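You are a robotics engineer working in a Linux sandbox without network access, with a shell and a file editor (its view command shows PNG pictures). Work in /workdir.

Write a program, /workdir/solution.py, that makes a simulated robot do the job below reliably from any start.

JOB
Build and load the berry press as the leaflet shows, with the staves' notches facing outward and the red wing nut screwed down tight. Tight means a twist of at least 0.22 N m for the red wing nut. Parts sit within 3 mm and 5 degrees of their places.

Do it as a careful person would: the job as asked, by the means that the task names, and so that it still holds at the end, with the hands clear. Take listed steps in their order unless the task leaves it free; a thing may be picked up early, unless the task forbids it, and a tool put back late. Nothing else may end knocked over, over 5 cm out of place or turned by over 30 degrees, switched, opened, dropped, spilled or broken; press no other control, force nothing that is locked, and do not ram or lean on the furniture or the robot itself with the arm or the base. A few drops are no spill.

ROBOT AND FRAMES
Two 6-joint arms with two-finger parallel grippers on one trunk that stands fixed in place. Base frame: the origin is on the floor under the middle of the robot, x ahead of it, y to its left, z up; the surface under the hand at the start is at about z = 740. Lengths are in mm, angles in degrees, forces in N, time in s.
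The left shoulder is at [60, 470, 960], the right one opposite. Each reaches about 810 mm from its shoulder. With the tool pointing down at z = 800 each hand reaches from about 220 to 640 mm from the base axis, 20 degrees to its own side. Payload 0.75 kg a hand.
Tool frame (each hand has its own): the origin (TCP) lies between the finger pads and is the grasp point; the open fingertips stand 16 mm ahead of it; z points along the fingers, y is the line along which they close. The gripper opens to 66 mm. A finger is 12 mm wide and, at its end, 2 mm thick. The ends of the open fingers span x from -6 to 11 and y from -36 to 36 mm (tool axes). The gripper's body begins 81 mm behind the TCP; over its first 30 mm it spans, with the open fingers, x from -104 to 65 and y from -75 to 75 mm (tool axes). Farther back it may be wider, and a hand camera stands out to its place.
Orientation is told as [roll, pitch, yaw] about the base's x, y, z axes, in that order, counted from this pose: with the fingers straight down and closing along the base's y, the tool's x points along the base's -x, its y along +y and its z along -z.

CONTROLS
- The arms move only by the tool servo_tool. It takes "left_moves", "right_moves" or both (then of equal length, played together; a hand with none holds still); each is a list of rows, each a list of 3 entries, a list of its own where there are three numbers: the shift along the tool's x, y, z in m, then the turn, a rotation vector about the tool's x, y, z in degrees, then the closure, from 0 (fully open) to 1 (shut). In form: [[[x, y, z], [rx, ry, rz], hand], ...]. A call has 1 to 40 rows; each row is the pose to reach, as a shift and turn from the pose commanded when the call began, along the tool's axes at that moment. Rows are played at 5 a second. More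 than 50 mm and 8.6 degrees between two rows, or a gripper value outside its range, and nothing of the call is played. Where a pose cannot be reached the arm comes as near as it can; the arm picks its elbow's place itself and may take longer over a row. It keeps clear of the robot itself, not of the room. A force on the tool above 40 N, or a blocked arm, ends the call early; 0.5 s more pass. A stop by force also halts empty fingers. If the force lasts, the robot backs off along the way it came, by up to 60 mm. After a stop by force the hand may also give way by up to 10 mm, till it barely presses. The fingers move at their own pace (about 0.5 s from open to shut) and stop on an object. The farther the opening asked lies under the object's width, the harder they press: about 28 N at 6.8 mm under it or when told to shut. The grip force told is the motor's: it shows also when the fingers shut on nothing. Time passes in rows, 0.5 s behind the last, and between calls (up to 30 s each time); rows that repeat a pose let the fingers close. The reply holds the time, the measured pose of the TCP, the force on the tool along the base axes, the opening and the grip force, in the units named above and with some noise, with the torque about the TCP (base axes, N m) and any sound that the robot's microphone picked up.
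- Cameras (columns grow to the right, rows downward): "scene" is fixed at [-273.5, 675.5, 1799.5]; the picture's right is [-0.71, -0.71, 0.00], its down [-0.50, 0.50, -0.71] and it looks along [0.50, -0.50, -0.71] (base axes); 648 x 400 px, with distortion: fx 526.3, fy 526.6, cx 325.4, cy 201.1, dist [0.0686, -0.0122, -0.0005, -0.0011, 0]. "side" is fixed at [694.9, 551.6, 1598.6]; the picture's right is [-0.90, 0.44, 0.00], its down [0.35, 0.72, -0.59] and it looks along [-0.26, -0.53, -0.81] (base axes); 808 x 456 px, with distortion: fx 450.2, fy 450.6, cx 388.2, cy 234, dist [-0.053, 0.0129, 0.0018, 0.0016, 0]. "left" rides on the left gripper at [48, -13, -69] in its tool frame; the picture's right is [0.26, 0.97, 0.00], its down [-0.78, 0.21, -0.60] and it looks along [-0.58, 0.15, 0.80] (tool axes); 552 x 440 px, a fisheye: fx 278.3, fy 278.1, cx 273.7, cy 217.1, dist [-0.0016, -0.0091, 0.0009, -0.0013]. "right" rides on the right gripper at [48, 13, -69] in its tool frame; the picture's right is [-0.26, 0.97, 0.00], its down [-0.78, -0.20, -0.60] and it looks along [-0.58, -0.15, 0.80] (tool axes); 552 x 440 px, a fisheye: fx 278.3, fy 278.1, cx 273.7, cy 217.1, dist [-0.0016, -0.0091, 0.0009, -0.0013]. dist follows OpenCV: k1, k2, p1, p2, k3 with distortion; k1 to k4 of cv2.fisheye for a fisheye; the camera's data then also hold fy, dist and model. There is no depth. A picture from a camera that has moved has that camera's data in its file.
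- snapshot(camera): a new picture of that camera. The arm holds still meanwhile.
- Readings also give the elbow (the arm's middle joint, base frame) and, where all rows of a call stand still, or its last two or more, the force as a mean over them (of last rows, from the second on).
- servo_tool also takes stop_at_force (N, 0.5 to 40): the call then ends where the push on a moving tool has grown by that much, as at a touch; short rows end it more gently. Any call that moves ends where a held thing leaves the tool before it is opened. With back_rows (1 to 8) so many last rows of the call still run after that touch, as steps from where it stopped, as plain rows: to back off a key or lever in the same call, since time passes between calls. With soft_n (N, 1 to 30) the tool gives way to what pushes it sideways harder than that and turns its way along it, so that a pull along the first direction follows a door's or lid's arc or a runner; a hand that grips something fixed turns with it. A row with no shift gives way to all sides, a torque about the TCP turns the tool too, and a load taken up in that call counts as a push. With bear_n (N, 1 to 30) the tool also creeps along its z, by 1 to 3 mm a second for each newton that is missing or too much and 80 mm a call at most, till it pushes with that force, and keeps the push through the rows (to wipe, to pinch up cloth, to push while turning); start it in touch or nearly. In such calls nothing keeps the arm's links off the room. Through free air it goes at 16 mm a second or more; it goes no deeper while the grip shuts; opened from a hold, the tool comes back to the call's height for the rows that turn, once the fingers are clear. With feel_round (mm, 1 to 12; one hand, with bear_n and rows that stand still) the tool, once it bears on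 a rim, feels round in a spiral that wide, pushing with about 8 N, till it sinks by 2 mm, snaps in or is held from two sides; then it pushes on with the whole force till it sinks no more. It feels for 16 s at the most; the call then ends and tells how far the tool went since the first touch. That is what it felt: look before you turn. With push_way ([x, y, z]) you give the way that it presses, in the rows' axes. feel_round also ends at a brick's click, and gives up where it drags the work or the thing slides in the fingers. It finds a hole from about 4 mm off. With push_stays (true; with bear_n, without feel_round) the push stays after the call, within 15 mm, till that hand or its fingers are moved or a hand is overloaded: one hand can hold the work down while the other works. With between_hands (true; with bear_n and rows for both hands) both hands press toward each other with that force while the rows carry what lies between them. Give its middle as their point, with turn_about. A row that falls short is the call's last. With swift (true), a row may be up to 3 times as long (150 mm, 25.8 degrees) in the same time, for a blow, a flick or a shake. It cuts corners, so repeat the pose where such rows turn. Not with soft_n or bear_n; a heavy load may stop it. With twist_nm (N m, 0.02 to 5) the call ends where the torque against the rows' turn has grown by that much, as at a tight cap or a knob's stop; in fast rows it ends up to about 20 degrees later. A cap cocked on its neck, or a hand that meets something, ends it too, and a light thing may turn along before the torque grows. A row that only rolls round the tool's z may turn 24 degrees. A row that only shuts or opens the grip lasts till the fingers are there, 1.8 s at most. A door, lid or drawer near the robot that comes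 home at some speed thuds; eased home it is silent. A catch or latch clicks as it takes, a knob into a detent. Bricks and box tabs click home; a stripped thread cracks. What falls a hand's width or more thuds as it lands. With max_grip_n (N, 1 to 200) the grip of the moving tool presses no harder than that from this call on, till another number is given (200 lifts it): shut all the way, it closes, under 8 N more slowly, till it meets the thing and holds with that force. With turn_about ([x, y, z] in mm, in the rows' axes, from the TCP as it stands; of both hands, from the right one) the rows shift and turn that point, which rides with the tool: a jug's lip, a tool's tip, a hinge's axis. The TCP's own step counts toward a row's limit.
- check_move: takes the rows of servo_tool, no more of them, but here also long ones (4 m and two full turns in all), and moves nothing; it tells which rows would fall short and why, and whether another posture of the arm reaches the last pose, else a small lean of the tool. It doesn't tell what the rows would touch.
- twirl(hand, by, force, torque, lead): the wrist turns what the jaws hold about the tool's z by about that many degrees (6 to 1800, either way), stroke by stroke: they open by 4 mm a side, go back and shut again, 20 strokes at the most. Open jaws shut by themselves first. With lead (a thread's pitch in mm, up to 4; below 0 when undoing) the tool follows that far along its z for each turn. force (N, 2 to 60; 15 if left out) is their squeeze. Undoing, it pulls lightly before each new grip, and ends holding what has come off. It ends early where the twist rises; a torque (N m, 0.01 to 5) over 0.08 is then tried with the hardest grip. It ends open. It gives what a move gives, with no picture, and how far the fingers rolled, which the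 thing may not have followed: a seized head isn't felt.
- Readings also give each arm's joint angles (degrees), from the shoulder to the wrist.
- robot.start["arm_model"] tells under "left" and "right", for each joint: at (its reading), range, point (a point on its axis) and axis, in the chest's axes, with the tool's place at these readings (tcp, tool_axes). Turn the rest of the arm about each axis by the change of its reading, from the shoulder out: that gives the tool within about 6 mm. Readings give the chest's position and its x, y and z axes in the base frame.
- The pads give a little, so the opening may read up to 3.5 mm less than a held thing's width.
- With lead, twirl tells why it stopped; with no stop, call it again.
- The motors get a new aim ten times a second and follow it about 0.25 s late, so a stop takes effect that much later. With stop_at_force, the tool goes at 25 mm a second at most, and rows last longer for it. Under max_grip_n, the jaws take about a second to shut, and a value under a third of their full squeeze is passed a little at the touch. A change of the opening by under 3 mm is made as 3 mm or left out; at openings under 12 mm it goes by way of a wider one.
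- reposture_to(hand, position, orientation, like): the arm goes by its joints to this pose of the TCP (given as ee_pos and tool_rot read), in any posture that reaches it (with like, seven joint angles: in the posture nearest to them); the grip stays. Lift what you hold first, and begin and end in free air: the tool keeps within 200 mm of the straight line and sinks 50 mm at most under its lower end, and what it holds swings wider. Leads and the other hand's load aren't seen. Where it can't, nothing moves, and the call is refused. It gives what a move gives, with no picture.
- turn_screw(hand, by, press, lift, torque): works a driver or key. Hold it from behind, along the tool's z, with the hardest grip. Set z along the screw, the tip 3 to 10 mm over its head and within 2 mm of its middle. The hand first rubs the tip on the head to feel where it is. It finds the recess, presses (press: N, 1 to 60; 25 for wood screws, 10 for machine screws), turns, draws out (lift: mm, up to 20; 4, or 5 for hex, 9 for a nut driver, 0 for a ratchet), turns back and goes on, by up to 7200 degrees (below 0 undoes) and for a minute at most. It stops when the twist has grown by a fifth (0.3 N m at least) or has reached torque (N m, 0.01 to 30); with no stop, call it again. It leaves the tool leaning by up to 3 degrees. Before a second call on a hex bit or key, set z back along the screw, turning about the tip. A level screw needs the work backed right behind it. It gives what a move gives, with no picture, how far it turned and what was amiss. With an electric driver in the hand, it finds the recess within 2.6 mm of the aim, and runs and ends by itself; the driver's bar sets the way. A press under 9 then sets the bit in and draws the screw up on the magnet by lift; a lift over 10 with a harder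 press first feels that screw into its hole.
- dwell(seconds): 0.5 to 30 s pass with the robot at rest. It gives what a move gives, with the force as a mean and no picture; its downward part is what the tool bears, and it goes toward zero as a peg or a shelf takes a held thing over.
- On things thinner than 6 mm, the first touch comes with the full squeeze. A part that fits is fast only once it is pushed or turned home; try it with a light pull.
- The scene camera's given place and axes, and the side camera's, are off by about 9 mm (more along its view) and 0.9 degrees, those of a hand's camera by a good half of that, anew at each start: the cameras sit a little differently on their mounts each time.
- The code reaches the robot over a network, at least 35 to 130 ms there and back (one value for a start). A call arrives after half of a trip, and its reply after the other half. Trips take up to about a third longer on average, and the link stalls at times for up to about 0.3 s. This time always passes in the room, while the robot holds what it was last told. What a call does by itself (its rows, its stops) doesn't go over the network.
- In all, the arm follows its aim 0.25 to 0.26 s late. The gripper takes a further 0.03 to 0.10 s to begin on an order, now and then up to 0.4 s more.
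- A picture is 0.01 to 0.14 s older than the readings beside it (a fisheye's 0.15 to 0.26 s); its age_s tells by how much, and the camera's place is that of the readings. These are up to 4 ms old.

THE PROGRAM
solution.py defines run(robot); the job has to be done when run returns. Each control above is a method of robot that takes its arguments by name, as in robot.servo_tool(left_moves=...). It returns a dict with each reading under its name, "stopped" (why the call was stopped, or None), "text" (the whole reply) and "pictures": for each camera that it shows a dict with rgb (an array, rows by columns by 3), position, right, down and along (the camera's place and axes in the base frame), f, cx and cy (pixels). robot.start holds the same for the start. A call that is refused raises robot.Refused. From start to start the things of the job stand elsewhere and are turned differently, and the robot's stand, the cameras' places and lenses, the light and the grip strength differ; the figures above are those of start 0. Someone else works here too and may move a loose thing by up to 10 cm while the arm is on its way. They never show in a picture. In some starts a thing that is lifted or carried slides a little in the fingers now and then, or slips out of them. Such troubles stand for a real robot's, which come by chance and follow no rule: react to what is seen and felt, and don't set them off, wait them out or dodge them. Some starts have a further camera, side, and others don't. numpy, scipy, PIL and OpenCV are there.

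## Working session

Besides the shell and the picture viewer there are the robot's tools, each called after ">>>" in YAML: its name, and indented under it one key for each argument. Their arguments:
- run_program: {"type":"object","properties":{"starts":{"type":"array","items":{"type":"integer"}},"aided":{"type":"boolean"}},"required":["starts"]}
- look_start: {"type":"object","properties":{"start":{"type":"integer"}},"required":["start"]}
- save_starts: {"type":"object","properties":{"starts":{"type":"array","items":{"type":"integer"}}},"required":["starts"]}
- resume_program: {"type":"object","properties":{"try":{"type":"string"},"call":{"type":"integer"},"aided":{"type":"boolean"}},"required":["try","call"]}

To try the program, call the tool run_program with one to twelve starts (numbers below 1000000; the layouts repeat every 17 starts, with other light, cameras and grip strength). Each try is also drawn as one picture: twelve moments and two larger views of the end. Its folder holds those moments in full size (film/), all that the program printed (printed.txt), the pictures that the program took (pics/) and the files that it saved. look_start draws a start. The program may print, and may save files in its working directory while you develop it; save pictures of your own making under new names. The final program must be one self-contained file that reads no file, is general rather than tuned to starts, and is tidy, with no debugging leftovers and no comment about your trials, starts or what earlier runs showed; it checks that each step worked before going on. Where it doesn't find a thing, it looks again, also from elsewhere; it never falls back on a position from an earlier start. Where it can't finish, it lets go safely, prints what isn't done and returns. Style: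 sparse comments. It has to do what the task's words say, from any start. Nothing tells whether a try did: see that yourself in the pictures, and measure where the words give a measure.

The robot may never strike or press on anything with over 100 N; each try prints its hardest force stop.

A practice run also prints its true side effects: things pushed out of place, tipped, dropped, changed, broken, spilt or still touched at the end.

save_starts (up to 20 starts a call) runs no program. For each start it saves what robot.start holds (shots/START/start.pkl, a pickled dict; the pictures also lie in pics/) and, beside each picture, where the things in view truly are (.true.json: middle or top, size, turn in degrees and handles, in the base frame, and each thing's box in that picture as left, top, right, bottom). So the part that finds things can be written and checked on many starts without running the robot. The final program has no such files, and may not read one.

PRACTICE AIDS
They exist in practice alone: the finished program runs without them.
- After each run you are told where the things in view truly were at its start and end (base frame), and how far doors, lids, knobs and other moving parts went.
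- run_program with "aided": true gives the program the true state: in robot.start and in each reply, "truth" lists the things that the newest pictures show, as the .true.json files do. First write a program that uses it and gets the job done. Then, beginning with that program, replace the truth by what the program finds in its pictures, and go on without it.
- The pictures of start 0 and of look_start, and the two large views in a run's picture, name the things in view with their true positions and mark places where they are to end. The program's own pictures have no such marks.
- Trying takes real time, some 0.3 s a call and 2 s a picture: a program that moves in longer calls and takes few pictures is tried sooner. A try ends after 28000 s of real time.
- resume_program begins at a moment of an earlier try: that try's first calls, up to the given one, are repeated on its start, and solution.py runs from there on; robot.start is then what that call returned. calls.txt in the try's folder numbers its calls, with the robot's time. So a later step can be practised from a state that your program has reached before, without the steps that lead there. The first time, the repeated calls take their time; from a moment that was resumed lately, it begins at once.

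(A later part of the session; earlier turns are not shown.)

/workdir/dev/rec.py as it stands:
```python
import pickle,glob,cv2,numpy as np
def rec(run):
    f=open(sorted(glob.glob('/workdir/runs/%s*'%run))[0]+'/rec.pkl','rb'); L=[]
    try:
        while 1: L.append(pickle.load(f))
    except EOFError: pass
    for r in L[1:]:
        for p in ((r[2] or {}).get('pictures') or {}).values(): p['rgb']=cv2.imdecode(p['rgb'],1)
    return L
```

```bash
cd /workdir; cat src/45_plan.py src/24_parts.py src/22_base.py src/20_shapes.py
```

```text
# ---------------------------------------------------------------- planning

class Grasp:
    """The tool's pose on a part, with the fingertip pads at a point of it."""

    def __init__(self, point, yaw, tilt, width, slack=12.0, cost=0.0, pad=(4, 0, 8), aside=(0, 0, 0)):
        self.pads = pose(*pad) @ DOWN @ turn(EY * -tilt)
        self.T = pose(*point, yaw) @ inv(self.pads)
        self.entry = pose(*aside) @ self.T
        self.width, self.opening, self.cost = width, min(width + slack, OPEN), cost


TILTS = (0, 12, -12, 24, -24, 35, -35, 40, -40, 45, -45)
GRASPS = {
    STAVE: [Grasp((0, -2.7, 87.5), yaw, tilt, 8.6, 5.5, aside=(0, -1, 0)) for yaw in (0, 180) for tilt in TILTS]
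    + [Grasp((0, y, z), yaw, tilt, 29, 7, 1.0) for y, z in ((-2, 88), (0, 83)) for yaw in (90, 270) for tilt in TILTS],
    BAG: [Grasp((x, -0.5, z), yaw, tilt, 36.5 - x * x / 200, 8, (x / 14) ** 2 + (z - 44) / 10)
          for x in (0, 19, -19, 24, -24) for z in (44, 50) for yaw in (0, 180) for tilt in TILTS],
    HOOP: [Grasp(polar(a, r, 11.5), a + yaw, tilt, width, 8, cost) for yaw in (90, 270) for tilt in TILTS[:5]
           for a, r, width, cost in [(0, 79.2, 24.5, 0)] + [(a, 70, 6, 1) for a in (36, 72, 108, 144)]]
    + [Grasp((84, 0, 11), yaw, tilt, 21, 10, 6) for yaw in (0, 180) for tilt in TILTS],
    BOARD: [Grasp((0, 1.5, 31), yaw, tilt, 15, 9) for yaw in range(0, 360, 30) for tilt in TILTS],
    BLOCK: [Grasp((0, 0, 26), 0, tilt, 56) for tilt in TILTS]
    + [Grasp((0, y, 26), 90, tilt, 24, 9, abs(y) / 20) for y in (0, 14, -14) for tilt in TILTS],
    PLATE: [Grasp((0, 0, 16), 0, tilt, 31.6, 16) for tilt in TILTS],
    NUT: [Grasp((0, 0, 15), 0, tilt, 33.2, 16) for tilt in TILTS]
    + [Grasp((0, 0, 16), yaw, tilt, 33.2, 16, 1.0) for yaw in (30, -30) for tilt in TILTS[:7]],
}
BACK = 45.0


class Thing:
    def __init__(self, kind, T):
        self.kind, self.T, self.seat, self.amiss = kind, T, None, False
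        self.failures = Counter()

    def points(self):
        return apply(self.T, self.kind.shape.skin(1.5))


class Relief:
    """The heights of all that stands on the table, widened by several margins."""

    CELL, CORNER, SIZE = 1.5, np.array([60.0, -900.0]), (600, 1200)
    MARGINS = (1.5, 3, 4.5, 7.5, 12, 18)

    def __init__(self, points):
        heights = np.full(self.SIZE, TABLE - 20, np.float32)
        np.maximum.at(heights, self.cells(points), points[:, 2])
        discs = [cv2.getStructuringElement(cv2.MORPH_ELLIPSE, (int(2 * m / self.CELL) + 1,) * 2) for m in self.MARGINS]
        self.levels = [cv2.dilate(heights, disc) + m / 2 for m, disc in zip(self.MARGINS, discs)]

    def cells(self, P):
        return tuple(np.clip((P[:, :2] - self.CORNER) / self.CELL, 0, np.subtract(self.SIZE, 1)).astype(int).T)

    def drop(self, P):
        """How far the points can sink before they meet something."""
        return (P[:, 2] - np.maximum(self.levels[0][self.cells(P)], TABLE)).min()

    def room(self, P):
        """The widest margin that all the points keep."""
        cells, room = self.cells(P), 0.0
        for margin, level in zip(self.MARGINS, self.levels):
            if (P[:, 2] <= level[cells]).any():
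                break
            room = margin
        return room


def forearm(side, q):
    """Points along the underside of the forearm."""
    T = pose(*SHOULDER[side], q[0]) @ turn(EY * q[1]) @ pose(*UPPER) @ turn(EY * q[2])
    return apply(T, [(20, y, z) for y in (-20, 0, 20) for z in range(100, 320, 20)]) - 15 * EZ


def reachable(side, T):
    w = wrist(side, T)
    if norm(w) > REACH or norm(w[:2]) < 170 or w[0] < 70:
        return False
    q = joints(side, T)
    return abs(q[3]) < 80 and 15 < q[4] < 120 and abs(q[5]) < 166


def leeway(side, T):
    """How far the hand keeps from the platform that the arms stand on."""
    return (apply(T, hand_cloud(side, OPEN)[::4])[:, ::2] - PLATFORM).max(1).min()


def lean_to_reach(side, T, point):
    """The pose, tipped toward the shoulder about a point of the tool as far as the arm's length needs."""
    pivot, axis = pose(*apply(T, point)), unit(np.cross(wrist(side, T), EZ))
    for angle in np.arange(0, 40, 0.5):
        leaned = pivot @ turn(axis * angle) @ inv(pivot) @ T
        if norm(wrist(side, leaned)) <= REACH:
            break
    return leaned


def rate(side, T, opening, relief, rise):
    """What it costs to have the fingers open at a pose, come there from behind and rise from there; inf if it can't be."""
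    lean = lean_of(T @ DOWN)
    if lean > 50 or norm(wrist(side, shifted(T, rise * EZ))) > REACH or not reachable(side, T):
        return np.inf
    P, q = apply(T, hand_cloud(side, opening)), joints(side, T)
    overhead = relief.room(forearm(side, q))
    if P[:, 2].min() < TABLE + 2 or P[:len(HANDS[side].skin(7)), 2].min() < TABLE + 12 or overhead < 7.5:
        return np.inf
    room, free = relief.room(P), min(leeway(side, T), leeway(side, T @ pose(z=-BACK)))
    for back in (15, 30, BACK) if room and lean > 1 else ():
        room = min(room, relief.room(P - back * T[:3, 2]))
    if not room or free < 0:
        return np.inf
    strain = max(0, norm(wrist(side, T)) - 570) / 20 + (q[5] / 200) ** 2 + max(0, 30 - q[4]) / 10
    return 9 / room + (lean / 30) ** 2 + strain + max(0, 20 - free) / 4 + (18 - overhead) / 2


def station(side, kind, T, grasp, relief, rise, period=None):
    """The best way to hold a part at a pose, among those that its symmetry allows: cost and the part's pose."""
    poses = [T @ pose(yaw=a) for a in range(0, 360, period or kind.period)]
    return min(((rate(side, P @ grasp.T, grasp.opening, relief, rise), P) for P in poses), key=lambda option: option[0])


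def skewed(side, kind, T, grasp, relief, rise):
    """The best way to take a loose block askew, so that the closing fingers turn it square."""
    poses = [(abs(a) / 8, T @ pose(yaw=a + b)) for a in (15, -15, 28, -28) for b in (0, 180)]
    return min(((extra + rate(side, P @ grasp.T, OPEN, relief, rise), P) for extra, P in poses), key=lambda option: option[0])


def route(side, start, goal, cloud, point, relief, lowest):
    """Joint angles from one tool pose up, over all that is in the way and down to another."""
    def raised(T, level):
        for _ in range(3):
            T = lean_to_reach(side, shifted(T, EZ * max(0, level - apply(T, cloud)[:, 2].min())), point)
        return T

    def column(T, level):
        low = apply(T, cloud)[:, 2].min()
        return [T] + [raised(T, z) for z in np.arange(level, low, -12)[::-1]]

    def free(T):
        return leeway(side, T) > 10 and relief.room(np.vstack([apply(T, cloud), forearm(side, joints(side, T))])) >= 12

    def drawn_in(T):
        w = wrist(side, T) * [1, 1, 0]
        return shifted(T, unit(w) * min(0, 340 - norm(w)))

    for stops in ([start, goal], [start, drawn_in(start), drawn_in(goal), goal]):
        Q = [joints(side, T) for T in stops]
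        Q = np.vstack([np.linspace(a, b, int(np.abs((b - a) * [3, 3, 3, 1, 1, 0.5]).max() / 6) + 2) for a, b in zip(Q, Q[1:])])
        line = [forward(side, q) for q in Q]
        levels = np.array([next((z for z in range(lowest, 1010, 22) if free(raised(T, z))), 1010) for T in line])
        if levels.max() < 1010:
            break
        log('NO FREE ROUTE', len(stops))  #D
    levels = maximum_filter1d(levels, 7)
    levels = np.minimum(np.maximum.accumulate(levels), np.maximum.accumulate(levels[::-1])[::-1])
    over = [raised(T, z) for T, z in zip(line, levels)]
    return [joints(side, T) for T in column(start, levels[0]) + over + column(goal, levels[-1])[::-1]]


def arc(r, y, n):
    a = np.degrees(np.arcsin(y / r))
    return [polar(b, r)[:2] for b in np.linspace(a, 180 - a, n)]


def stave_shape():
    trunk = [(a * x, b * y, z) for a in (-1, 1) for b in (-1, 1) for x, y, z in ((13.6, 6.2, 0), (14.5, 7, 5), (14.5, 7, 77.6))]
    tenon = [(14.5, -7, 77.6), (14.5, 1.6, 77.6), (14.5, 1.6, 90), (13.3, -1.8, 95), (13.3, -6.8, 95), (14.5, -7, 90)]
    s = Shape('oak').hull(trunk, step=2, sharp=40)
    return s.hull([(a * x, y, z) for a in (-1, 1) for x, y, z in tenon], step=2, sharp=40)


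def hoop_shape(Ri=67, Ro=73, H=16, L=91.5, lw=10.2, Rc=68.5, zc=7):
    s = Shape('green').lathe([(Rc, 0), (Ro, 0), (Ro, H), (Ri, H), (Ri, zc)], sharp=50)
    for side in (-1, 1):
        s.box((side * (Ro - 1), side * L), (-lw, lw), (0, H), step=2.5)
    return s


def bag_shape(R=47.7, y0=10.7, H=59.1, zc=52, Rt=45.4, yt=12.1, zb=10.1, Rb=44.4):
    rings = ((Rb, y0 + 1, 0), (R, y0, zb), (R, y0, zc), (Rt, yt, H))
    return Shape('berry').hull([(x, y - 29.5, z) for r, flat, z in rings for x, y in arc(r, flat, 17)], step=3, sharp=80)


def board_shape(R=53, H=13.7, ky=28, kr=7.8, kb=5.8, kh=40, y0=0.3, hr=9):
    s = Shape('beech')
    outer, inner = arc(R, y0, 25), arc(hr, y0, 5)
    for k in range(4):
        s.hull([(x, y - 26.5, z) for x, y in outer[6 * k:6 * k + 7] + inner[k:k + 2] for z in (0, H)], step=3, sharp=40,
               keep=lambda a, b: norm(a - b) < 30 or max(a[1], b[1]) < -26)
    return s.lathe([(0, H), (kb, H), (kr, kh), (0, kh)], centre=(0, ky - 26.5), step=2, hide=(1,))


def block_shape():
    return Shape('walnut').box((-11.1, 11.1), (-27.1, 27.1), (0.9, 35.1), step=2.5)


def plate_shape(R=37.6, t=5.5, rb=15.8, H=19.5, rh=7.6):
    s = Shape('grey').lathe([(rh, t - 0.5), (R, t - 0.5), (R, t), (rb, t), (rb, H), (rh, H)], step=2.5, hide=(0,))
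    return s.lathe([(rh, 0), (R - 1, 0), (R - 1, t - 1), (rh, t - 1)], weight=0)


def nut_shape(R=16.6, H=24.8, rh=6.7, L=44.5, t=5.3, z0=5.4, z1=24.4, ze=13.8, xe=33):
    s = Shape('red').lathe([(rh, 0), (R, 0), (R, H), (rh, H)], step=2.5)
    for side in (-1, 1):
        s.hull([(side * x, y, z) for y in (-t, t) for x, z in ((14, z0), (xe, z0), (L, ze), (L, z1), (14, z1))], step=2.5, sharp=50)
    return s


class Kind:
    """A kind of part, or a group of them: shape, the turn after which it looks the same, and its level as supplied."""

    def __init__(self, name, shape, period, level=TABLE, slots=(np.eye(4),)):
        self.name, self.shape, self.period, self.level = name, shape, period, level
        self.parts = [(shape, at) for at in slots]
        corners = np.vstack([apply(at, np.vstack(shape.corners)) for at in slots])
        self.middle = (corners.min(0) + corners.max(0)) / 2
        self.radius = np.linalg.norm(corners - self.middle, axis=1).max()


BAG = Kind('pulp bag', bag_shape(), 360, TABLE + 4)
STAVE = Kind('stave', stave_shape(), 360, TABLE + 8)
HOOP = Kind('hoop', hoop_shape(), 180)
BOARD = Kind('half board', board_shape(), 360)
BLOCK = Kind('block', block_shape(), 180)
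PLATE = Kind('plate', plate_shape(), 15)
NUT = Kind('wing nut', nut_shape(), 180)
BAG_PAIR = Kind('tray', BAG.shape, 180, BAG.level, [pose(yaw=a) @ pose(y=35) for a in (0, 180)])
STAVE_ROWS = Kind('rack', STAVE.shape, 360, STAVE.level, [pose(x, y) for y in (30, -30) for x in range(-88, 89, 44)])
RACK = Kind('rack', Shape().box((-117, 117), (-47, 47), (-8, 11), weight=0), 180)
TRAY = Kind('tray', Shape().box((-68, 68), (-77, 77), (-4, 12), weight=0), 180)


def base_shape():
    s = Shape('green').lathe([(0, 39.7), (91.6, 39.7), (93.5, 46), (97, 62), (91.5, 62), (91.5, FLOOR), (0, FLOOR)], hide=(5,), sharp=40)
    top, slant = 67.3, np.tan(np.radians(18))
    for k in range(10):
        at = pose(yaw=18 + 36 * k)
        wall = [(77.3, FLOOR), (77.3, top), (72.1, top), (70.2, 64.6), (70.2, FLOOR)]
        s.hull(apply(at, [(r, side * r * slant, z) for side in (-1, 1) for r, z in wall]), sharp=35,
               keep=lambda a, b: min(a[2], b[2]) > 60 and norm(a - b) > 20)
        lip = [(50.6, FLOOR), (50.6, top), (54.2, top), (55.2, 65.5), (55.2, FLOOR)]
        s.hull(apply(at, [(r, y, z) for y in (-10, 10) for r, z in lip]), sharp=35, keep=lambda a, b: max(a[2], b[2]) > 60)
        wedge = [(59, 3.2, FLOOR), (59, 3.2, 64), (59.6, 2.2, top), (73.4, 7.9, FLOOR), (73.4, 7.9, 64), (73.4, 6.7, top)]
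        s.hull(apply(pose(yaw=36 * k), [(r, side * y, z) for side in (-1, 1) for r, y, z in wedge]), sharp=35,
               keep=lambda a, b: min(a[2], b[2]) > 66)
    s.prism([(-9.1, FLOOR), (9.1, FLOOR), (6.4, 57.4), (-6.4, 57.4)], (-46, 46))
    leg = [(105.7, 10, 2.5), (88, 10, 2.5), (76.6, 12.8, 39.7), (50, 12.8, 39.7)]
    for a in (90, 210, 330):
        s.hull(apply(pose(yaw=a), [(r, side * y, z) for side in (-1, 1) for r, y, z in leg]), keep=lambda a, b: min(a[2], b[2]) < 30)
    return s


FLOOR, SPINDLE_TOP = 50.0, 216.0
BASE = base_shape()
SPINDLE = Shape('steel').lathe([(0, 57), (6.9, 57), (6.9, SPINDLE_TOP - 4), (3.9, SPINDLE_TOP), (0, SPINDLE_TOP)], hide=(1,))
PRESS = [(BASE, np.eye(4)), (SPINDLE, np.eye(4))]
SPOUT = Shape().box((-8, 8), (-127, -85), (15, 50), weight=0)


def finger_shape(side):
    def points(rows):
        return [(x, side * y, z) for x, y, z in rows]
    blade = [(8.8, 0, 16), (-0.9, 0, 16), (8.8, 2.1, 16), (-0.9, 2.1, 16),
             (20.2, 5.7, -42), (20.2, 27.8, -42), (-25.8, 6.9, -54), (-25.8, 26, -54)]
    shape = Shape('dark').hull(points(blade), step=1.5, sharp=120, keep=lambda a, b: max(a[2], b[2]) > 0)
    swollen = [(x + np.sign(x - 4), y + (1 if i % 2 * (i > 3) or i in (2, 3) else -1), z + 1) for i, (x, y, z) in enumerate(blade)]
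    shape.cover = Shape().hull(points(swollen), weight=0)
    knuckle = [(21, -41), (26, -46), (28, -54), (25, -61), (20, -80), (-26, -80), (-27, -52)]
    shape.cover.hull(points([(x, y, z) for x, z in knuckle for y in (4.5, 29)]), weight=0)
    return shape


FINGERS = {side: finger_shape(side) for side in (-1, 1)}


def fingers(width, **options):
    return [Body(FINGERS[side], pose(y=side * width / 2), **options) for side in (-1, 1)]


def hand_shape(side):
    body = Shape().box((-26, 26), (-76, 76), (-112, -76), weight=0).box((-104, -20), (-24, 24), (-140, -92), weight=0)
    return body.box((25, 68), (side * 3, side * 25), (-95, -66), weight=0).box((-35, 35), (-35, 35), (-235, -110), weight=0)


HANDS = {'left': hand_shape(-1), 'right': hand_shape(1)}


@lru_cache(None)
def hand_cloud(side, width):
    """Points on the gripper's body and its fingers, in the tool's frame; a narrow gap between the fingers counts as solid."""
    clouds = [HANDS[side].skin(7)]
    for way, finger in FINGERS.items():
        tip, rest = finger.skin(2), finger.cover.skin(5)
        points = np.vstack([tip[tip[:, 2] > -25], rest[rest[:, 2] <= -25]])
        clouds.append(points + EY * way * width / 2)
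    if width < 26:
        clouds.append(points[::3] * [1, 0, 1])
    return np.vstack(clouds)
```

```bash
cd /workdir; cat lg; cat dev/harness.py; cat dev/replay.py; ls runs | tail -20
```

```text
#!/bin/bash
# lg RUN [pattern] : compact log
f=$(ls -d /workdir/runs/$1* | head -1)/log.txt
grep -v '^left_\|^rig\|^  ' $f | grep -E "${2:-.}" | sed -E 's/ +/ /g; s/\[ /[/g; s/ \]/]/g; s/-0\.([] ])/0\1/g; s/\.([] ])/\1/g' | cut -c1-${W:-150}


# ---------------------------------------------------------------- dev harness
import pickle as _pk, time as _time, os as _os, traceback as _tb, sys as _sys
np.set_printoptions(precision=1, suppress=True, linewidth=200)
RESUME = None
_S = dict(calls=0, pics=0, t0=_time.time(), log=None, rec=None, clock=0, shows=0)
def log(*a):
    if _S['log'] is None: _S['log'] = open('log.txt', 'w')
    print('[%d %.0f]' % (_S['calls'], _S['clock']), *['%.2f' % x if isinstance(x, (float, np.floating)) else x for x in a], file=_S['log'], flush=True)
def show(view, bodies):
    _os.makedirs('ov', exist_ok=True); B = list(bodies.values()); th = solids(view, B)
    a = (255 * (view.pic['rgb'][:, :, ::-1] / 255.) ** .7).astype(np.uint8); a = cv2.resize(a, None, fx=2, fy=2, interpolation=cv2.INTER_CUBIC)
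    for b in B:
        for s, at in b.parts if b.seen else ():
            t = Trace(view, s, b.placed(view) @ at, th)
            for u, r in zip(t.uv, t.rim): cv2.circle(a, tuple((((u + .5) * 2 - .5) * 16).astype(int).tolist()), 14, (0, 255, 255) if b.held else (0, 0, 255) if r else (255, 0, 255), -1, cv2.LINE_AA, 4)
    _S['shows'] += 1; cv2.imwrite('ov/%03d_%d.jpg' % (_S['calls'], _S['shows']), a[::-1, ::-1], [1, 85])
class _Pk(_pk.Pickler):
    def persistent_id(s, o):
        if isinstance(o, _Rec): return ('robot',)
        if isinstance(o, Kind): return ('kind', [k for k, v in globals().items() if v is o][0])
        if isinstance(o, Grasp): return ('grasp', *[(list(GRASPS).index(k), v.index(o)) for k, v in GRASPS.items() if o in v][0])
        if isinstance(o, Seat): return ('seat', list(SEATS).index(o.kind), SEATS[o.kind].index(o))
    def reducer_override(s, o):
        if type(o) in (Arm, Thing): return (dict, (), None, None, iter([('__cls', type(o).__name__)] + list(o.__dict__.items())))
        return NotImplemented
def true_error(b, t):
    tr = _S.get('truth') or []; tr = tr.get('things', tr) if isinstance(tr, dict) else tr
    base = [x for x in tr if x['name'] == 'press base']; p = apply(t.T, t.kind.middle)
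    c = [x for x in tr if x['name'].split()[-1] == t.kind.name.split()[-1] and norm(x['centre'] - p) < 14]
    if not c or not t.seat: return ''
    B = pose(*base[0]['centre'][:2], TABLE, yaw_of(b.base)) @ pose(y=8.4) if base else b.base
    S = B @ t.seat.at; d = apply(inv(S), c[0]['centre'])
    return 'TRUE%s %s yaw %.1f tilt %s base %s' % ('' if base else '?', d[:3] - [0, 0, t.kind.middle[2]], wrap(c[0]['yaw'] - yaw_of(S), 180), c[0]['tilt'], (B - b.base)[:2, 3])
def mark(b, name):
    _os.makedirs('ck', exist_ok=True); log('MARK', name, 'real %.0f' % (_time.time() - _S['t0']))
    _keep(b)
def _keep(b):
    try: _os.makedirs('ck', exist_ok=True); _Pk(open('ck/%d.pkl' % _S['calls'], 'wb')).dump(b.__dict__)
    except Exception as e: log('NOKEEP', e)
def revive(b):
    _S['b'] = b
    if not RESUME: return b
    class U(_pk.Unpickler):
        def persistent_load(s, p): return b.arms['left'].robot if p[0] == 'robot' else globals()[p[1]] if p[0] == 'kind' else GRASPS[list(GRASPS)[p[1]]][p[2]] if p[0] == 'grasp' else SEATS[list(SEATS)[p[1]]][p[2]]
    memo = {}
    def back(o):
        if id(o) in memo: return memo[id(o)]
        if isinstance(o, dict) and '__cls' in o:
            x = memo[id(o)] = object.__new__(globals()[o['__cls']]); x.__dict__.update({k: back(v) if k != 'reply' else v for k, v in o.items() if k != '__cls'}); return x
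        if isinstance(o, Counter): return o
        if isinstance(o, dict): return {k: back(v) for k, v in o.items()}
        return [back(v) for v in o] if isinstance(o, list) else o
    d = U(open(RESUME, 'rb')).load(); b.__dict__.update(back(d)); _S['calls'] = int(RESUME.split('/')[-1][:-4]); return b
class _Rec:
    def __init__(s, r): s.r, s.start, s.Refused = r, r.start, r.Refused; s.f = open('rec.pkl', 'wb'); _pk.dump({k: v for k, v in r.start.items() if k != 'pictures'}, s.f)
    def __getattr__(s, name):
        def call(**kw):
            try: out = getattr(s.r, name)(**kw)
            except s.Refused as e: log('REFUSED', name, e); _pk.dump((name, kw, None), s.f); raise
            _S['calls'] += 1; _S['clock'] = out.get('clock', _S['clock'])
            keep = dict(out); _S['truth'] = out.get('truth', _S.get('truth'))
            if out.get('pictures'): keep['pictures'] = {k: dict(p, rgb=cv2.imencode('.png', p['rgb'])[1]) for k, p in out['pictures'].items()}
            keep['call'] = _S['calls']; _pk.dump((name, kw, keep), s.f); s.f.flush()
            if name == 'snapshot' and _S.get('b'): _keep(_S['b'])
            if 'sound' in out['text'].lower() or 'hear' in out['text'].lower(): log('SOUND', [l for l in out['text'].split('\n') if 'sound' in l.lower() or 'hear' in l.lower()])
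            return out
        return call
_run = run
def run(robot):
    try: _run(_Rec(robot))
    except Exception: log(_tb.format_exc()); print(_tb.format_exc().split('\n')[-2][:100])
    log('END real %.0f' % (_time.time() - _S['t0']))
"""state(run,call) -> builder at that checkpoint, whose arms' picture() gives the recorded one"""
from tools import *
from rec import rec as _rec
import functools,time
use(globals()); exec(open('/workdir/dev/harness.py').read())
def log(*a): print(*['%.2f'%x if isinstance(x,(float,np.floating)) else x for x in a])
SHOWN=[]
def overlay(view,bodies,s=2,label=''):
    B=list(bodies.values()) if isinstance(bodies,dict) else bodies; th=solids(view,B); G=[]
    for b in B:
        for sh,at in b.parts if b.seen else ():
            t=Trace(view,sh,b.placed(view)@at,th); G+=[(t.uv[t.rim],(0,255,255) if b.held else (0,0,255)),(t.uv[~t.rim],(255,255,0) if b.held else (255,0,255))]
    return draw(view.pic['rgb'],G,s=s,label=label)
def show(view,bodies): SHOWN.append((view,bodies))
def out(L,cols=2,crop=None,s=1):
    if os.path.exists('/workdir/tmp/a.png'): os.remove('/workdir/tmp/a.png')
    if crop: L=[a[crop[1]:crop[3],crop[0]:crop[2]] for a in L]
    grid([cv2.resize(a,None,fx=s,fy=s,interpolation=cv2.INTER_AREA) for a in L],cols)
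@functools.lru_cache(3)
def calls(run): return {r[2]['call']:r for r in _rec(run)[1:] if r[2]}
class Fake(_Rec):
    start=pickle.load(open('/workdir/shots/0/start.pkl','rb'))
    def __init__(s,run,call): s.run,s.call=run,call
    def snapshot(s,camera): return calls(s.run)[s.call][2]
def state(run,call):
    global RESUME
    RESUME=sorted(glob.glob('/workdir/runs/%s*'%run))[0]+'/ck/%d.pkl'%call
    b=revive(Builder(Fake(run,call)))
    try: b.arm=b.arms[calls(run)[call][1]['camera']]
    except KeyError: pass
    return b
022_start25
022_start27
022_start33
023_start17
023_start25
023_start27
024_start34
024_start35
024_start36
024_start37
024_start38
024_start39
024_start40
024_start41
024_start42
024_start43
025_start44
025_start45
025_start46
025_start47
```

```bash
cd /workdir; for s in 44 46; do echo == $s; W=170 ./lg 025_start$s 'seated|mate|SNAG|RECOVER|LOST|STOPPED|SHORT|fine|NO FREE|Not fin|stroke' | awk '!/stave/ || /AMISS/' | tail -60; done
```

```text
== 44
[64 110] STOPPED stopped in row 1 (left hand): the force on the tool passed its limit at 40 N (the readings are from after the stop); the commanded pose is now the measur
[106 175] seated pulp bag score 0.70 [0.3 1.7 0 0 0.9] TRUE [-0.1 1.2 1.4] yaw 0.5 tilt 0 base [-4.1 0.7]
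[147 230] mate pulp bag score 0.68 [-0.3 2 0 0 0.9] TRUE [-0.1 1.2 1.4] yaw 0.5 tilt 0 base [-4.1 0.7]
[147 230] seated pulp bag score 0.60 [-0.8 0 0 0 -3] TRUE [3.3 0.2 1.4] yaw -3.5 tilt 0 base [-4.1 0.7]
[394 612] seated hoop score 0.54 [1.3 -0.9 0 0 0] TRUE [0.4 -1.3 -0.6] yaw 0.5 tilt 0 base [-4.1 0.7]
[439 688] SNAGGED (3.928487066536391, 8.501584415459295)
[452 704] SNAGGED (5.5733576933118245, 10.836471115968335)
[461 715] SNAGGED (8.323637860317763, 12.850858589358408)
[516 795] seated half board score 0.79 [-0.4 -0.8 0 0 0.5] 
[544 838] SNAGGED (8.998525765743572, 13.99850264054931)
[588 897] SNAGGED (8.19405391594598, 10.948101531319773)
[604 916] SNAGGED (7.745712559142379, 14.596421492487774)
[633 972] SNAGGED (3.293371063263966, 4.141401704731106)
[658 1001] seated half board score 0.68 [-0.7 0.2 0 0 0] TRUE [-1.6 0.8 0] yaw -0.5 tilt 0 base [-4.1 0.7]
[658 1001] mate half board score 0.63 [-0.3 0 0 0 1.2] 
[662 1013] fine after all hoop [-1.4 -0.6 -0.3 0.3 0.2] TRUE [-1.6 -0.5 -0.6] yaw 0.5 tilt 0 base [-4.1 0.7]
[682 1047] SNAGGED (5.082954593110195, 1.8772161259597104)
[714 1084] seated block score 0.75 [1 0.4 0 0 0.3] TRUE [0.5 -0.5 0.3] yaw 0.5 tilt 0 base [-4.1 0.7]
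[766 1167] mate block score 0.54 [1 0.4 0 0 0.3] TRUE [0.5 -0.5 0.3] yaw -0.5 tilt 0 base [-4.1 0.7]
[766 1167] seated block score 0.67 [-1 -0.5 0 0 -0.7] 
[801 1221] seated plate score 0.78 [-0.6 -0.4 1.7 0.8 0] 
[829 1262] SNAGGED (2.202645395092208, 4.32552906970385)
[840 1274] SNAGGED (2.8039343497812568, 3.6795780317737456)
[856 1293] seated wing nut score 0.68 [1 -0.2 -1.8 1.8 0] 
[871 1320] stroke 259.65 33.60 [-0.5 -0.6 -0.6] [1.9 -3.6 8.3] [0.1, 0.13, 0.09] False
[881 1336] stroke 182.67 33.40 [0.4 -1.3 -1.2] [1.2 -1.8 4.3] [0.25, 0.24, 0.08] False
[892 1353] stroke 179.79 33.60 [-1.4 0.1 -1.6] [-10.2 12.4 0.5] [-0.14, -0.27, 0.05] False
[904 1370] stroke 180.42 33.40 [-1 -0.2 -0.3] [-5.9 6.5 -3.4] [-0.17, -0.34, 0.05] False
[916 1388] stroke 178.55 33.40 [-2.1 0.6 0.6] [0.1 -1.7 0.8] [-0.04, -0.28, 0.06] False
[927 1405] stroke 177.96 33.60 [-2 0.2 -0.4] [-5.9 6.2 -0.8] [-0.02, -0.2, 0.1] False
[941 1424] stroke 176.83 33.60 [-1.8 0.9 0.1] [-1.6 1 -0.1] [-0.07, -0.2, 0.06] False
[954 1452] stroke 179.86 33.60 [-1.9 0.2 -0.7] [-5 6.2 0.1] [-0.01, -0.15, 0.07] False
[963 1466] stroke 179.32 33.60 [-0.9 -0.5 -0.5] [-6.9 7.5 1] [-0.22, -0.23, 0.05] False
[977 1495] stroke 181.58 33.40 [-0.6 -0.6 -0.5] [3 -5.9 0.8] [0.38, 0.07, 0.07] False
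[990 1522] stroke 176.14 33.60 [-1.6 0.3 0.9] [4.4 -4.7 3.1] [0.3, 0.13, 0.07] False
[1001 1547] STOPPED stopped in row 21 (left hand): the torque grew by the amount asked; the commanded pose is now the measured one
[1001 1547] stroke 146.78 31.90 [4.5 -0.4 -1.4] [-0.7 1.6 -1.8] [0.24, 0.04, -0.03] True
[1016 1567] STOPPED stopped in row 9 (left hand): the torque grew by the amount asked; the commanded pose is now the measured one
[1016 1567] stroke 22.85 32.50 [-0.7 0.2 0.2] [-1.9 2.9 0.7] [-0.1, -0.19, -0.14] True
== 46
[82 134] seated pulp bag score 0.75 [-1 2 0 0 1] AMISS TRUE [-1.3 2.3 1.4] yaw 1.2 tilt 0 base [-11.2 0.4]
[85 142] fine after all pulp bag [-0.1 1.5 -0.1 0.9 1.4] TRUE [-1.3 2.3 1.4] yaw 1.2 tilt 0 base [-11.2 0.4]
[129 202] mate pulp bag score 0.50 [0.2 1.2 0 0 1.4] TRUE [-1.3 2.3 1.4] yaw 1.2 tilt 0 base [-11.2 0.4]
[129 202] seated pulp bag score 0.65 [-0.4 1.1 0 0 -2.6] TRUE [1.5 0.9 1.4] yaw -2.8 tilt 0 base [-11.2 0.4]
[338 549] STOPPED stopped in row 9 (left hand): the held thing left the tool; the commanded pose is now the measured one
[338 549] RECOVER hoop held dropped [393.3 307.8 964.3] 0.00
[342 556] LOST hoop [375.5 230.5 740]
[363 588] seated hoop score 0.52 [-1.5 -2.1 0 0 2.1] AMISS TRUE [-1.5 -1.3 -0.6] yaw 2.2 tilt 0 base [-11.2 0.4]
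[381 611] seated hoop score 0.52 [-0.5 0.3 0 0 -0.6] TRUE [-0.4 0.6 -0.6] yaw -0.8 tilt 0 base [-11.2 0.4]
[424 673] SNAGGED (8.047393785329318, 16.36203026939753)
[476 750] seated half board score 0.76 [-0.5 -1.5 0 0 0.7] TRUE [-1.7 0.1 0] yaw 1.2 tilt 0 base [-11.2 0.4]
[509 803] seated half board score 0.82 [0.3 0.8 0 0 -0.7] TRUE [0.5 2.1 0] yaw -0.8 tilt 0 base [-11.2 0.4]
[545 852] seated half board score 0.56 [-0.9 -0.4 0 0 0.1] 
[545 852] mate half board score 0.74 [0.3 0.7 0 0 -0.3] TRUE [0.5 2.1 0] yaw -0.8 tilt 0 base [-11.2 0.4]
[548 860] fine after all hoop [-0.4 0.1 -0.2 0.2 -0.6] TRUE [-0.4 0.6 -0.6] yaw -0.8 tilt 0 base [-11.2 0.4]
[573 898] seated block score 0.58 [2.8 0.7 0 0 0.1] AMISS TRUE [2.7 0.9 0.3] yaw -0.8 tilt 0 base [-11.2 0.4]
[593 920] seated block score 0.61 [1.8 0.6 0 0 -1.2] TRUE [1.7 0.9 0.3] yaw -1.8 tilt 0 base [-11.2 0.4]
[659 1026] mate block score 0.60 [1.4 0.9 0 0 -2.7] TRUE [1.7 0.9 0.3] yaw -1.8 tilt 0 base [-11.2 0.4]
[659 1026] seated block score 0.49 [-3.5 -0.5 0 0 0] AMISS 
[677 1050] mate block score 0.60 [2 0.6 0 0 -1.6] TRUE [1.7 0.9 0.3] yaw -1.8 tilt 0 base [-11.2 0.4]
[677 1050] seated block score 0.66 [-1.5 -0.6 0 0 -0.6] 
[708 1094] seated plate score 0.56 [0.2 -1.4 1.5 0.2 0] 
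[737 1136] seated wing nut score 0.57 [0.6 -0.4 -2.4 0.3 0] 
[748 1157] stroke 283.85 33.40 [0.7 0 -2.8] [-3.1 4.2 0.2] [0.19, 0.1, 0.05] False
[759 1173] stroke 184.57 33.40 [1.7 -0.5 -3] [2.7 -4.7 4.5] [0.06, 0.05, 0.06] False
[770 1190] stroke 176.21 33.40 [0.5 -0.5 -1.3] [3.5 -4.6 7.1] [0.17, 0.25, 0.07] False
[780 1206] stroke 182.96 33.40 [1.3 -0.7 -2] [-2.3 2.8 -1.1] [-0.16, -0.21, 0.01] False
[790 1222] stroke 179.59 33.40 [0.8 -0.3 -1] [-1.5 0.9 2.5] [0.17, 0.1, 0.04] False
[800 1238] stroke 181.01 33.30 [-0.2 0.7 -1.2] [-2.4 2.8 -0.4] [-0.22, -0.18, 0.05] False
[811 1255] stroke 177.78 33.40 [1.7 -1.1 -0.6] [1.9 -2.6 2.9] [-0.04, -0.04, 0.03] False
[822 1271] stroke 178.36 33.40 [0.9 -0.9 -1.4] [-0.9 2.2 -1.9] [0.08, -0.14, 0.04] False
[831 1286] stroke 182.89 33.40 [0.5 0 -1.4] [-2.6 2.4 -0.4] [-0.03, -0.11, 0.03] False
[843 1313] stroke 175.34 33.40 [0.6 -0.4 -1.8] [1.7 -2.5 5.8] [0.26, 0.06, 0.04] False
[853 1338] stroke 180.91 33.40 [1.1 -0.6 -1.5] [0.2 1.3 0.4] [0.16, -0.13, 0.05] False
[865 1363] STOPPED stopped in row 16 (left hand): the torque grew by the amount asked; the commanded pose is now the measured one
[865 1363] stroke 131.03 29.60 [10.5 2.1 0.6] [-1.2 1.1 -0.1] [0.22, 0.2, 0.05] True
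[876 1380] STOPPED stopped in row 12 (left hand): the torque grew by the amount asked; the commanded pose is now the measured one
[876 1380] stroke 27.60 29.80 [-9.6 -1.1 -2.2] [-3.2 5.1 -2.1] [-0.22, -0.28, 0.06] True
```

```bash
cd /workdir; W=150 ./lg 025_start44 | awk -F'[][ ]' '$2>=410 && $2<=660' | grep -v settled | grep -v arrived | cut -c1-140
```

```text
[413 649] plan half board 0 cost 3.6 12 [102, 73]
[413 649] move left 101 lean 12 [312.5 -80 740] [388.8 84.5 852] True
[416 658] sight half board score 0.69 merit 0.54 [0.6 -0.1 0 0 0 0.7] [-0.3 0 1 0.2 -0.1 0]
[421 665] gripped 14.50 15 28.40 [0.8 -0.7 0.6 -0.3 -0.8 -0.2]
[424 673] grip 0.52 [0.1 0 1 -0.9 2 0.2]
[424 673] aim press 0.61 [0.7 -1.4 1.1 0.1 0.1 0.3] [0.6 0.4 0.3 0.1 0.2 0.3]
[430 680] grip 0.51 [-1.4 -0.1 -0.5 -1 0.2 1.4]
[430 680] aim press 0.53 [-1.3 0.9 0.1 0.2 -0.3 -0.3] [0.5 0.2 0.3 0.1 0.2 0.2]
[430 680] gate [-0.8 -1.7 -0.3 -1.3 0.3 -1]
[435 684] grip 0.49 [0.3 0.1 0.6 -0.9 1.1 0.7]
[435 684] aim press 0.53 [-0.1 -0.4 0.4 -0.1 0 0] [0.5 0.2 0.3 0.1 0.2 0.2]
[435 684] gate [-1 0.2 -1.3 -0.2 1.1 -0.5]
[436 687] sunk to 29 [-1.7 2.3 -31.4 0.4 1.4 -0.8] [-6.7 8.1 1]
[437 687] grip 0.49 [1.8 0 -1.9 -1.4 -0.6 -2.2]
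[438 688] sunk to 24 [-1.5 3.8 -26.8 0.8 1.5 -1.1] [5.1 -4.5 7.1]
[439 688] grip 0.53 [0.6 0.2 0 -3.5 0.6 -1]
[439 688] SNAGGED (3.928487066536391, 8.501584415459295)
[442 693] grip 0.57 [-1.5 0.6 4.5 2.4 1.6 1.7]
[442 693] aim press 0.54 [-0.8 -2.3 0.7 0.7 -0.3 0.3] [0.6 0.4 0.3 0.2 0.2 0.3]
[448 700] grip 0.56 [-0.1 -0.1 0.1 0.1 0.8 0.8]
[448 700] aim press 0.50 [-0.2 0.7 -0.1 -0.1 0.1 0] [0.4 0.3 0.2 0.1 0.2 0.3]
[448 700] gate [0.4 -0.1 1.6 -0.1 1 -0.9]
[449 702] sunk to 29 [0.2 2.5 -30 0.4 1.5 -1.1] [-3.6 0.5 3.1]
[450 702] grip 0.55 [1.2 -0.3 -1.8 -2.8 0.5 0.6]
[451 704] sunk to 24 [-1.2 3.6 -27.8 0.7 1.9 -1.2] [4.9 -6.2 11.5]
[452 704] grip 0.58 [0 -0.4 0.3 -1.7 -2.8 0.8]
[452 704] SNAGGED (5.5733576933118245, 10.836471115968335)
[455 709] grip 0.59 [-1.1 -0.3 3.5 1.7 0.1 2.5]
[455 709] aim press 0.52 [0.3 -1.7 0.8 0.6 0 0.4] [0.6 0.4 0.3 0.2 0.2 0.3]
[461 715] grip 0.54 [-0.7 0.2 0 1.2 4.9 1.9]
[461 715] aim press 0.51 [-1.2 1.1 -0.6 0 -0.2 0] [0.4 0.3 0.3 0.1 0.2 0.3]
[461 715] SNAGGED (8.323637860317763, 12.850858589358408)
[465 729] grip 0.54 [0.1 0.3 -0.8 0.6 1.9 0.1]
[465 729] aim press 0.00 [0 0 0 0 0 0] [4 4 3 0.6 0.6 0.6]
[469 735] sunk to -2 [1.5 0.1 0.4 0.5 0.1 0.3] [1.8 -1.2 4.6]
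[473 742] plan half board 0 cost 2.1 12 [102, 71]
[473 742] move left 34 lean 12 [432.5 260 740] [388.8 84.5 852] True
[475 748] sight half board score 0.75 merit 0.48 [1.2 -1.2 0 0 0 -1.4] [0.8 0 -0.1 -0.4 0.5 0]
[480 755] gripped 14.50 15 28.70 [-0.2 0.5 1.5 0.5 0.6 0.1]
[483 761] grip 0.58 [1.3 -0.1 -2.4 0 -0.2 0.2]
[483 761] aim press 0.28 [1.1 -1.7 1.7 -0.2 -0.4 -0.4] [0.2 0.3 0.4 0.1 0.1 0.2]
[489 769] grip 0.33 [1.9 0.2 0.5 0.2 0 2.5]
[489 769] aim press 0.36 [-0.3 1.1 -1.3 0.1 0.1 -0.2] [0.2 0.2 0.4 0.1 0.1 0.2]
[489 769] gate [-1.8 -1.6 1.5 -0.4 0 -2.5]
[494 773] grip 0.39 [-1.6 0.2 1 0.1 -1.5 1.3]
[494 773] aim press 0.35 [-0.1 0.4 0.5 0.1 0 0.2] [0.2 0.2 0.4 0.1 0.1 0.2]
[494 773] gate [-0.4 -2 -0.1 1.1 0.5 -1.9]
[496 775] grip 0.51 [-0.3 0.1 -0.1 -0.2 -1.6 0.2]
[496 775] aim press 0.33 [0 -0.4 0.2 0 -0.1 -0.1] [0.2 0.2 0.4 0.1 0.1 0.2]
[496 775] gate [-0.7 -0.2 -1.7 1.1 1.8 -0.2]
[497 777] sunk to 29 [-0.5 1.8 -27.5 1.1 2 0.3] [3.7 -1.5 4.2]
[498 777] grip 0.49 [-0.1 -0.1 -0.4 -0.1 -0.4 0]
[499 778] sunk to 24 [-0.5 1.7 -24.2 1.1 2.1 0.2] [3.4 -1.8 4.1]
[500 778] grip 0.48 [-0.1 0 0.2 -0.2 -0.3 0]
[501 779] sunk to 18 [-0.7 1.2 -17.1 1.1 2.1 0.3] [2.5 -1.8 4.5]
[502 779] grip 0.50 [0.1 0 0.1 0 0.3 0]
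[508 784] grip 0.54 [-0.1 0 -0.1 -0.1 -0.2 0.2]
[508 784] aim press 0.32 [0.3 -0.2 0.2 0.3 0 0.1] [0.1 0.2 0.3 0.1 0.1 0.2]
[508 784] gate [-0.2 0.3 -1.8 -0.9 0.5 -0.7]
[509 787] sunk to 0.50 [0.9 -0.8 -2.2 -0.9 0.5 -0.4] [8.9 -7.7 13.2]
[516 795] PLACED half board score 0.80 [-0.2 -0.6 -0.1 0.6 0.5]
[516 795] seated half board score 0.79 [-0.4 -0.8 0 0 0.5] 
[516 795] plan half board 1 cost 4.4 31 [102]
[516 795] move right 114 lean 24 [505.2 -501.5 740] [334 88.8 852] True
[519 803] sight half board score 0.69 merit 0.57 [-0.1 0.9 0 0 0 0.3] [0.1 0.4 0.5 0.2 -0.1 0]
[523 809] gripped 14.70 15 28.60 [-0.6 0.5 -1.7 0.1 0 0]
[526 818] grip 0.55 [-0.9 0.2 2.8 -0.2 0.4 -1.1]
[526 818] aim press 0.65 [-3.1 0.3 0.1 0.7 -0.1 0.1] [0.6 0.6 0.3 0.2 0.2 0.3]
[533 827] grip 0.57 [-0.5 -0.2 0.6 2.7 -0.2 -1.5]
[533 827] aim press 0.61 [0.5 -0.6 0.1 0.2 -0.1 0.2] [0.5 0.4 0.3 0.2 0.2 0.2]
[533 827] gate [1.4 0.1 -2.1 -2 -0.8 1.2]
[539 833] grip 0.54 [0 -0.1 0.1 -0.6 3.4 -0.5]
[539 833] aim press 0.62 [0.1 -0.3 -0.2 0 0.2 0.1] [0.4 0.3 0.3 0.1 0.2 0.2]
[539 833] gate [1.6 1.3 -1.1 2.6 -2.4 0.6]
[544 838] grip 0.55 [-0.1 -0.2 -0.3 -0.2 10 0]
[544 838] aim press 0.63 [0.6 1 0.3 -0.1 0 -0.1] [0.4 0.4 0.2 0.2 0.2 0.2]
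[544 838] SNAGGED (8.998525765743572, 13.99850264054931)
[547 847] grip 0.57 [0.8 0.2 -1 -0.6 -1.4 0]
[547 847] aim press 0.00 [0 0 0 0 0 0] [4 4 3 0.6 0.6 0.6]
[550 851] sunk to -2 [-0.7 0.4 0.8 0 -0.1 0.1] [-6.9 -6.5 4.9]
[554 857] plan half board 1 cost 5.2 31 [81]
[554 857] move right 114 lean 24 [312.5 -100 740] [334 88.8 852] True
[556 860] sight half board score 0.69 merit 0.51 [-1.5 0.5 0 0 0 1.2] [-0.7 0.2 2.1 0.1 0.1 0]
[561 867] gripped 14.70 15 28.70 [0.5 1.5 2.1 -0.1 0 0.1]
[564 874] grip 0.53 [-0.9 -0.1 0.9 -0.1 0.4 -0.6]
[564 874] aim press 0.66 [-1.6 0.2 0.2 0.3 0 0.2] [0.6 0.5 0.3 0.2 0.2 0.2]
[573 885] grip 0.60 [-0.1 0.2 0.1 0.2 1.1 0.1]
[573 885] aim press 0.61 [0.4 -0.1 0 0.1 0.1 0.1] [0.5 0.4 0.3 0.2 0.2 0.2]
[573 885] gate [1.1 -0.1 -0.2 0.5 -0.6 -0.1]
[578 889] grip 0.62 [0.1 0.2 0 -0.1 0.1 -0.3]
[578 889] aim press 0.61 [0.3 -0.3 -0.1 0.1 -0.1 0] [0.5 0.4 0.3 0.2 0.2 0.2]
[578 889] gate [1 -0.6 -0.2 0.5 -0.4 0.4]
[582 893] grip 0.59 [0 -0.2 -0.1 0.2 0.8 0.1]
[582 893] aim press 0.61 [-0.2 0.1 0.2 0 0 0] [0.5 0.4 0.3 0.1 0.2 0.2]
[582 893] gate [1.2 0 -0.7 1.2 -0.6 -0.3]
[583 895] sunk to 29 [1.5 0.7 -24 1.4 -0.5 -0.1] [-5.4 -10.7 -0.6]
[584 895] grip 0.58 [-0.2 -0.1 -0.1 0.2 -0.8 0.1]
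[585 896] sunk to 24 [1.5 1.1 -22.8 1.5 -0.6 0] [-3.4 -3 1.7]
[586 896] grip 0.48 [-0.1 0.1 0.1 0.1 0 -0.1]
[587 897] sunk to 18 [1.5 -0.3 -19.8 1.2 -0.4 -0.1] [0.5 7.4 3.9]
[588 897] grip 0.31 [4.1 -0.1 6.3 -0.4 9.2 0.7]
[588 897] SNAGGED (8.19405391594598, 10.948101531319773)
[591 903] grip 0.53 [-2.5 0 -6.3 0.9 -7.2 -1.1]
[591 903] aim press 0.64 [0.8 1.1 0 0 -0.2 -0.5] [0.5 0.4 0.2 0.1 0.2 0.3]
[598 911] grip 0.58 [-0.6 0.2 -0.3 -0.4 -1.3 0]
[598 911] aim press 0.63 [-0.5 -0.1 0.2 0.1 0.2 0.3] [0.4 0.4 0.2 0.2 0.2 0.2]
[598 911] gate [0.8 0.3 1.8 -0.2 1.1 -0.5]
[599 914] sunk to 29 [1.1 0.2 -29.5 -0.2 1.2 -0.5] [2.4 8.1 3.7]
[600 914] grip 0.62 [-0.1 0 0.3 0.2 -0.8 0]
[601 915] sunk to 24 [0.5 -0.8 -28 -0.4 1.3 -0.6] [-1.7 -1.2 2.5]
[602 915] grip 0.57 [0.1 0 0 0.1 0.3 0]
[603 916] sunk to 18 [0.8 0.5 -17.2 -0.1 1.2 -0.4] [-4.8 -13.1 -0.3]
[604 916] grip 0.38 [5.9 -0.3 5.1 -1.1 12.6 2.3]
[604 916] SNAGGED (7.745712559142379, 14.596421492487774)
[607 926] grip 0.60 [-3.9 0.3 -7.5 0.6 -13 -2.1]
[607 926] aim press 0.00 [0 0 0 0 0 0] [4 4 3 0.6 0.6 0.6]
[609 930] sunk to -2 [-0.2 -0.1 0.7 0.3 0 0.2] [0.9 0.2 4.2]
[613 937] plan half board 1 cost 5.4 31 [81]
[613 937] move right 47 lean 24 [312.5 -100 740] [334 88.8 852] True
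[616 944] sight half board score 0.81 merit 0.73 [-0.5 0 0 0 0 0.7] [-0.2 0 1.8 -0.2 -0.1 0]
[619 949] gripped 14.70 15 29.10 [0.2 0 0.7 0.1 0.1 0.1]
[623 961] grip 0.75 [-1.4 0.1 0.9 0.9 0 0.1]
[623 961] aim press 0.41 [-0.6 0.7 0.6 -0.6 0.6 0.3] [0.3 0.3 0.4 0.1 0.2 0.2]
[629 968] grip 0.64 [0.1 -0.1 0.1 -0.2 0 0]
[629 968] aim press 0.51 [0.1 -0.4 -0.5 -0.1 0.2 0.2] [0.2 0.2 0.4 0.1 0.1 0.2]
[629 968] gate [0.1 0.1 1.2 0.3 -0.2 -0.2]
[630 971] sunk to 29 [0.6 -1.1 -31.9 -0.1 -0.2 0] [0.3 7.3 8.7]
[631 971] grip 0.65 [0.1 -0.1 0.2 -0.8 2.6 -1.1]
[632 972] sunk to 24 [1.2 -1.3 -23.2 0 -0.2 -0.1] [0.8 1.9 4.6]
[633 972] grip 0.69 [0.1 0.1 0.1 -0.2 0.9 -1.3]
[633 972] SNAGGED (3.293371063263966, 4.141401704731106)
[636 977] grip 0.74 [0 0.1 -0.7 0.6 -1.6 -0.6]
[636 977] aim press 0.36 [-0.5 0.2 0.4 -0.4 0.5 0.4] [0.3 0.3 0.4 0.2 0.2 0.2]
[640 983] grip 0.60 [-0.1 -0.1 0.7 -0.6 0.6 1.6]
[640 983] aim press 0.47 [0.1 0 -0.1 0.1 0.1 0] [0.2 0.2 0.4 0.2 0.1 0.2]
[640 983] gate [-0.5 -0.1 -2.6 -0.5 0.2 -1.5]
[641 985] sunk to 29 [-0.4 0.3 -26.9 -0.2 0.2 -1.6] [1.1 3.7 3.9]
[642 985] grip 0.71 [-0.1 0.1 0 -0.1 -0.6 0]
[643 986] sunk to 24 [0.6 1.8 -20 0.1 0 -1.8] [2.9 6.8 2.5]
[644 986] grip 0.70 [0 -0.1 0.2 -0.1 0.3 0]
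[645 988] sunk to 18 [0.6 1.7 -19.7 0.1 0 -1.8] [-0.2 -1.9 2.4]
[646 988] grip 0.70 [0 0 0 0 0 0]
[652 993] grip 0.74 [0 0 -0.2 0.3 0 0.1]
[652 993] aim press 0.54 [-0.1 -0.2 -0.4 0 -0.1 0.3] [0.1 0.2 0.3 0.1 0.1 0.2]
[652 993] gate [0.8 -0.5 -4.3 0.2 -0.5 -0.2]
[653 996] sunk to 0.50 [0.4 0.5 -1.6 0.4 -0.2 -0.1] [2.8 8.3 7.3]
[658 1001] PLACED half board score 0.74 [-0.7 0.5 -0.2 1.7 0.1]
[658 1001] seated half board score 0.68 [-0.7 0.2 0 0 0] TRUE [-1.6 0.8 0] yaw -0.5 tilt 0 base [-4.1 0.7]
[658 1001] mate half board score 0.63 [-0.3 0 0 0 1.2] 
[658 1001] plan hoop 0 cost 7.8 97 [25]
[658 1001] move left 61 lean 0 [360.5 85.4 867.6] [361.4 86.7 867.6] True
```

```bash
cd /workdir/dev; cat ov.py; CROP=200,130,900,730 python3 ov.py 025_start44 4 0.55 430 437 439 461 539 544 588 604
```

```text
"""ov.py RUN cols scale name... [CROP=l,t,r,b env, in 2x px]"""
import sys,glob,os,cv2
from tools import grid
d=sorted(glob.glob('/workdir/runs/%s*'%sys.argv[1]))[0]; s=float(sys.argv[3]); L=[]
crop=[int(x) for x in os.environ.get('CROP','100,200,1004,880').split(',')]
for n in sys.argv[4:]:
    for f in sorted(glob.glob(f'{d}/ov/{int(n):03d}_*'))[-1:]:
        a=cv2.imread(f)[crop[1]:crop[3],crop[0]:crop[2]]; a=cv2.resize(a,None,fx=s,fy=s,interpolation=cv2.INTER_AREA); cv2.putText(a,n,(4,14),0,.5,(0,255,255)); L.append(a)
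if os.path.exists('/workdir/tmp/a.png'): os.remove('/workdir/tmp/a.png')
grid(L,int(sys.argv[2]))
```

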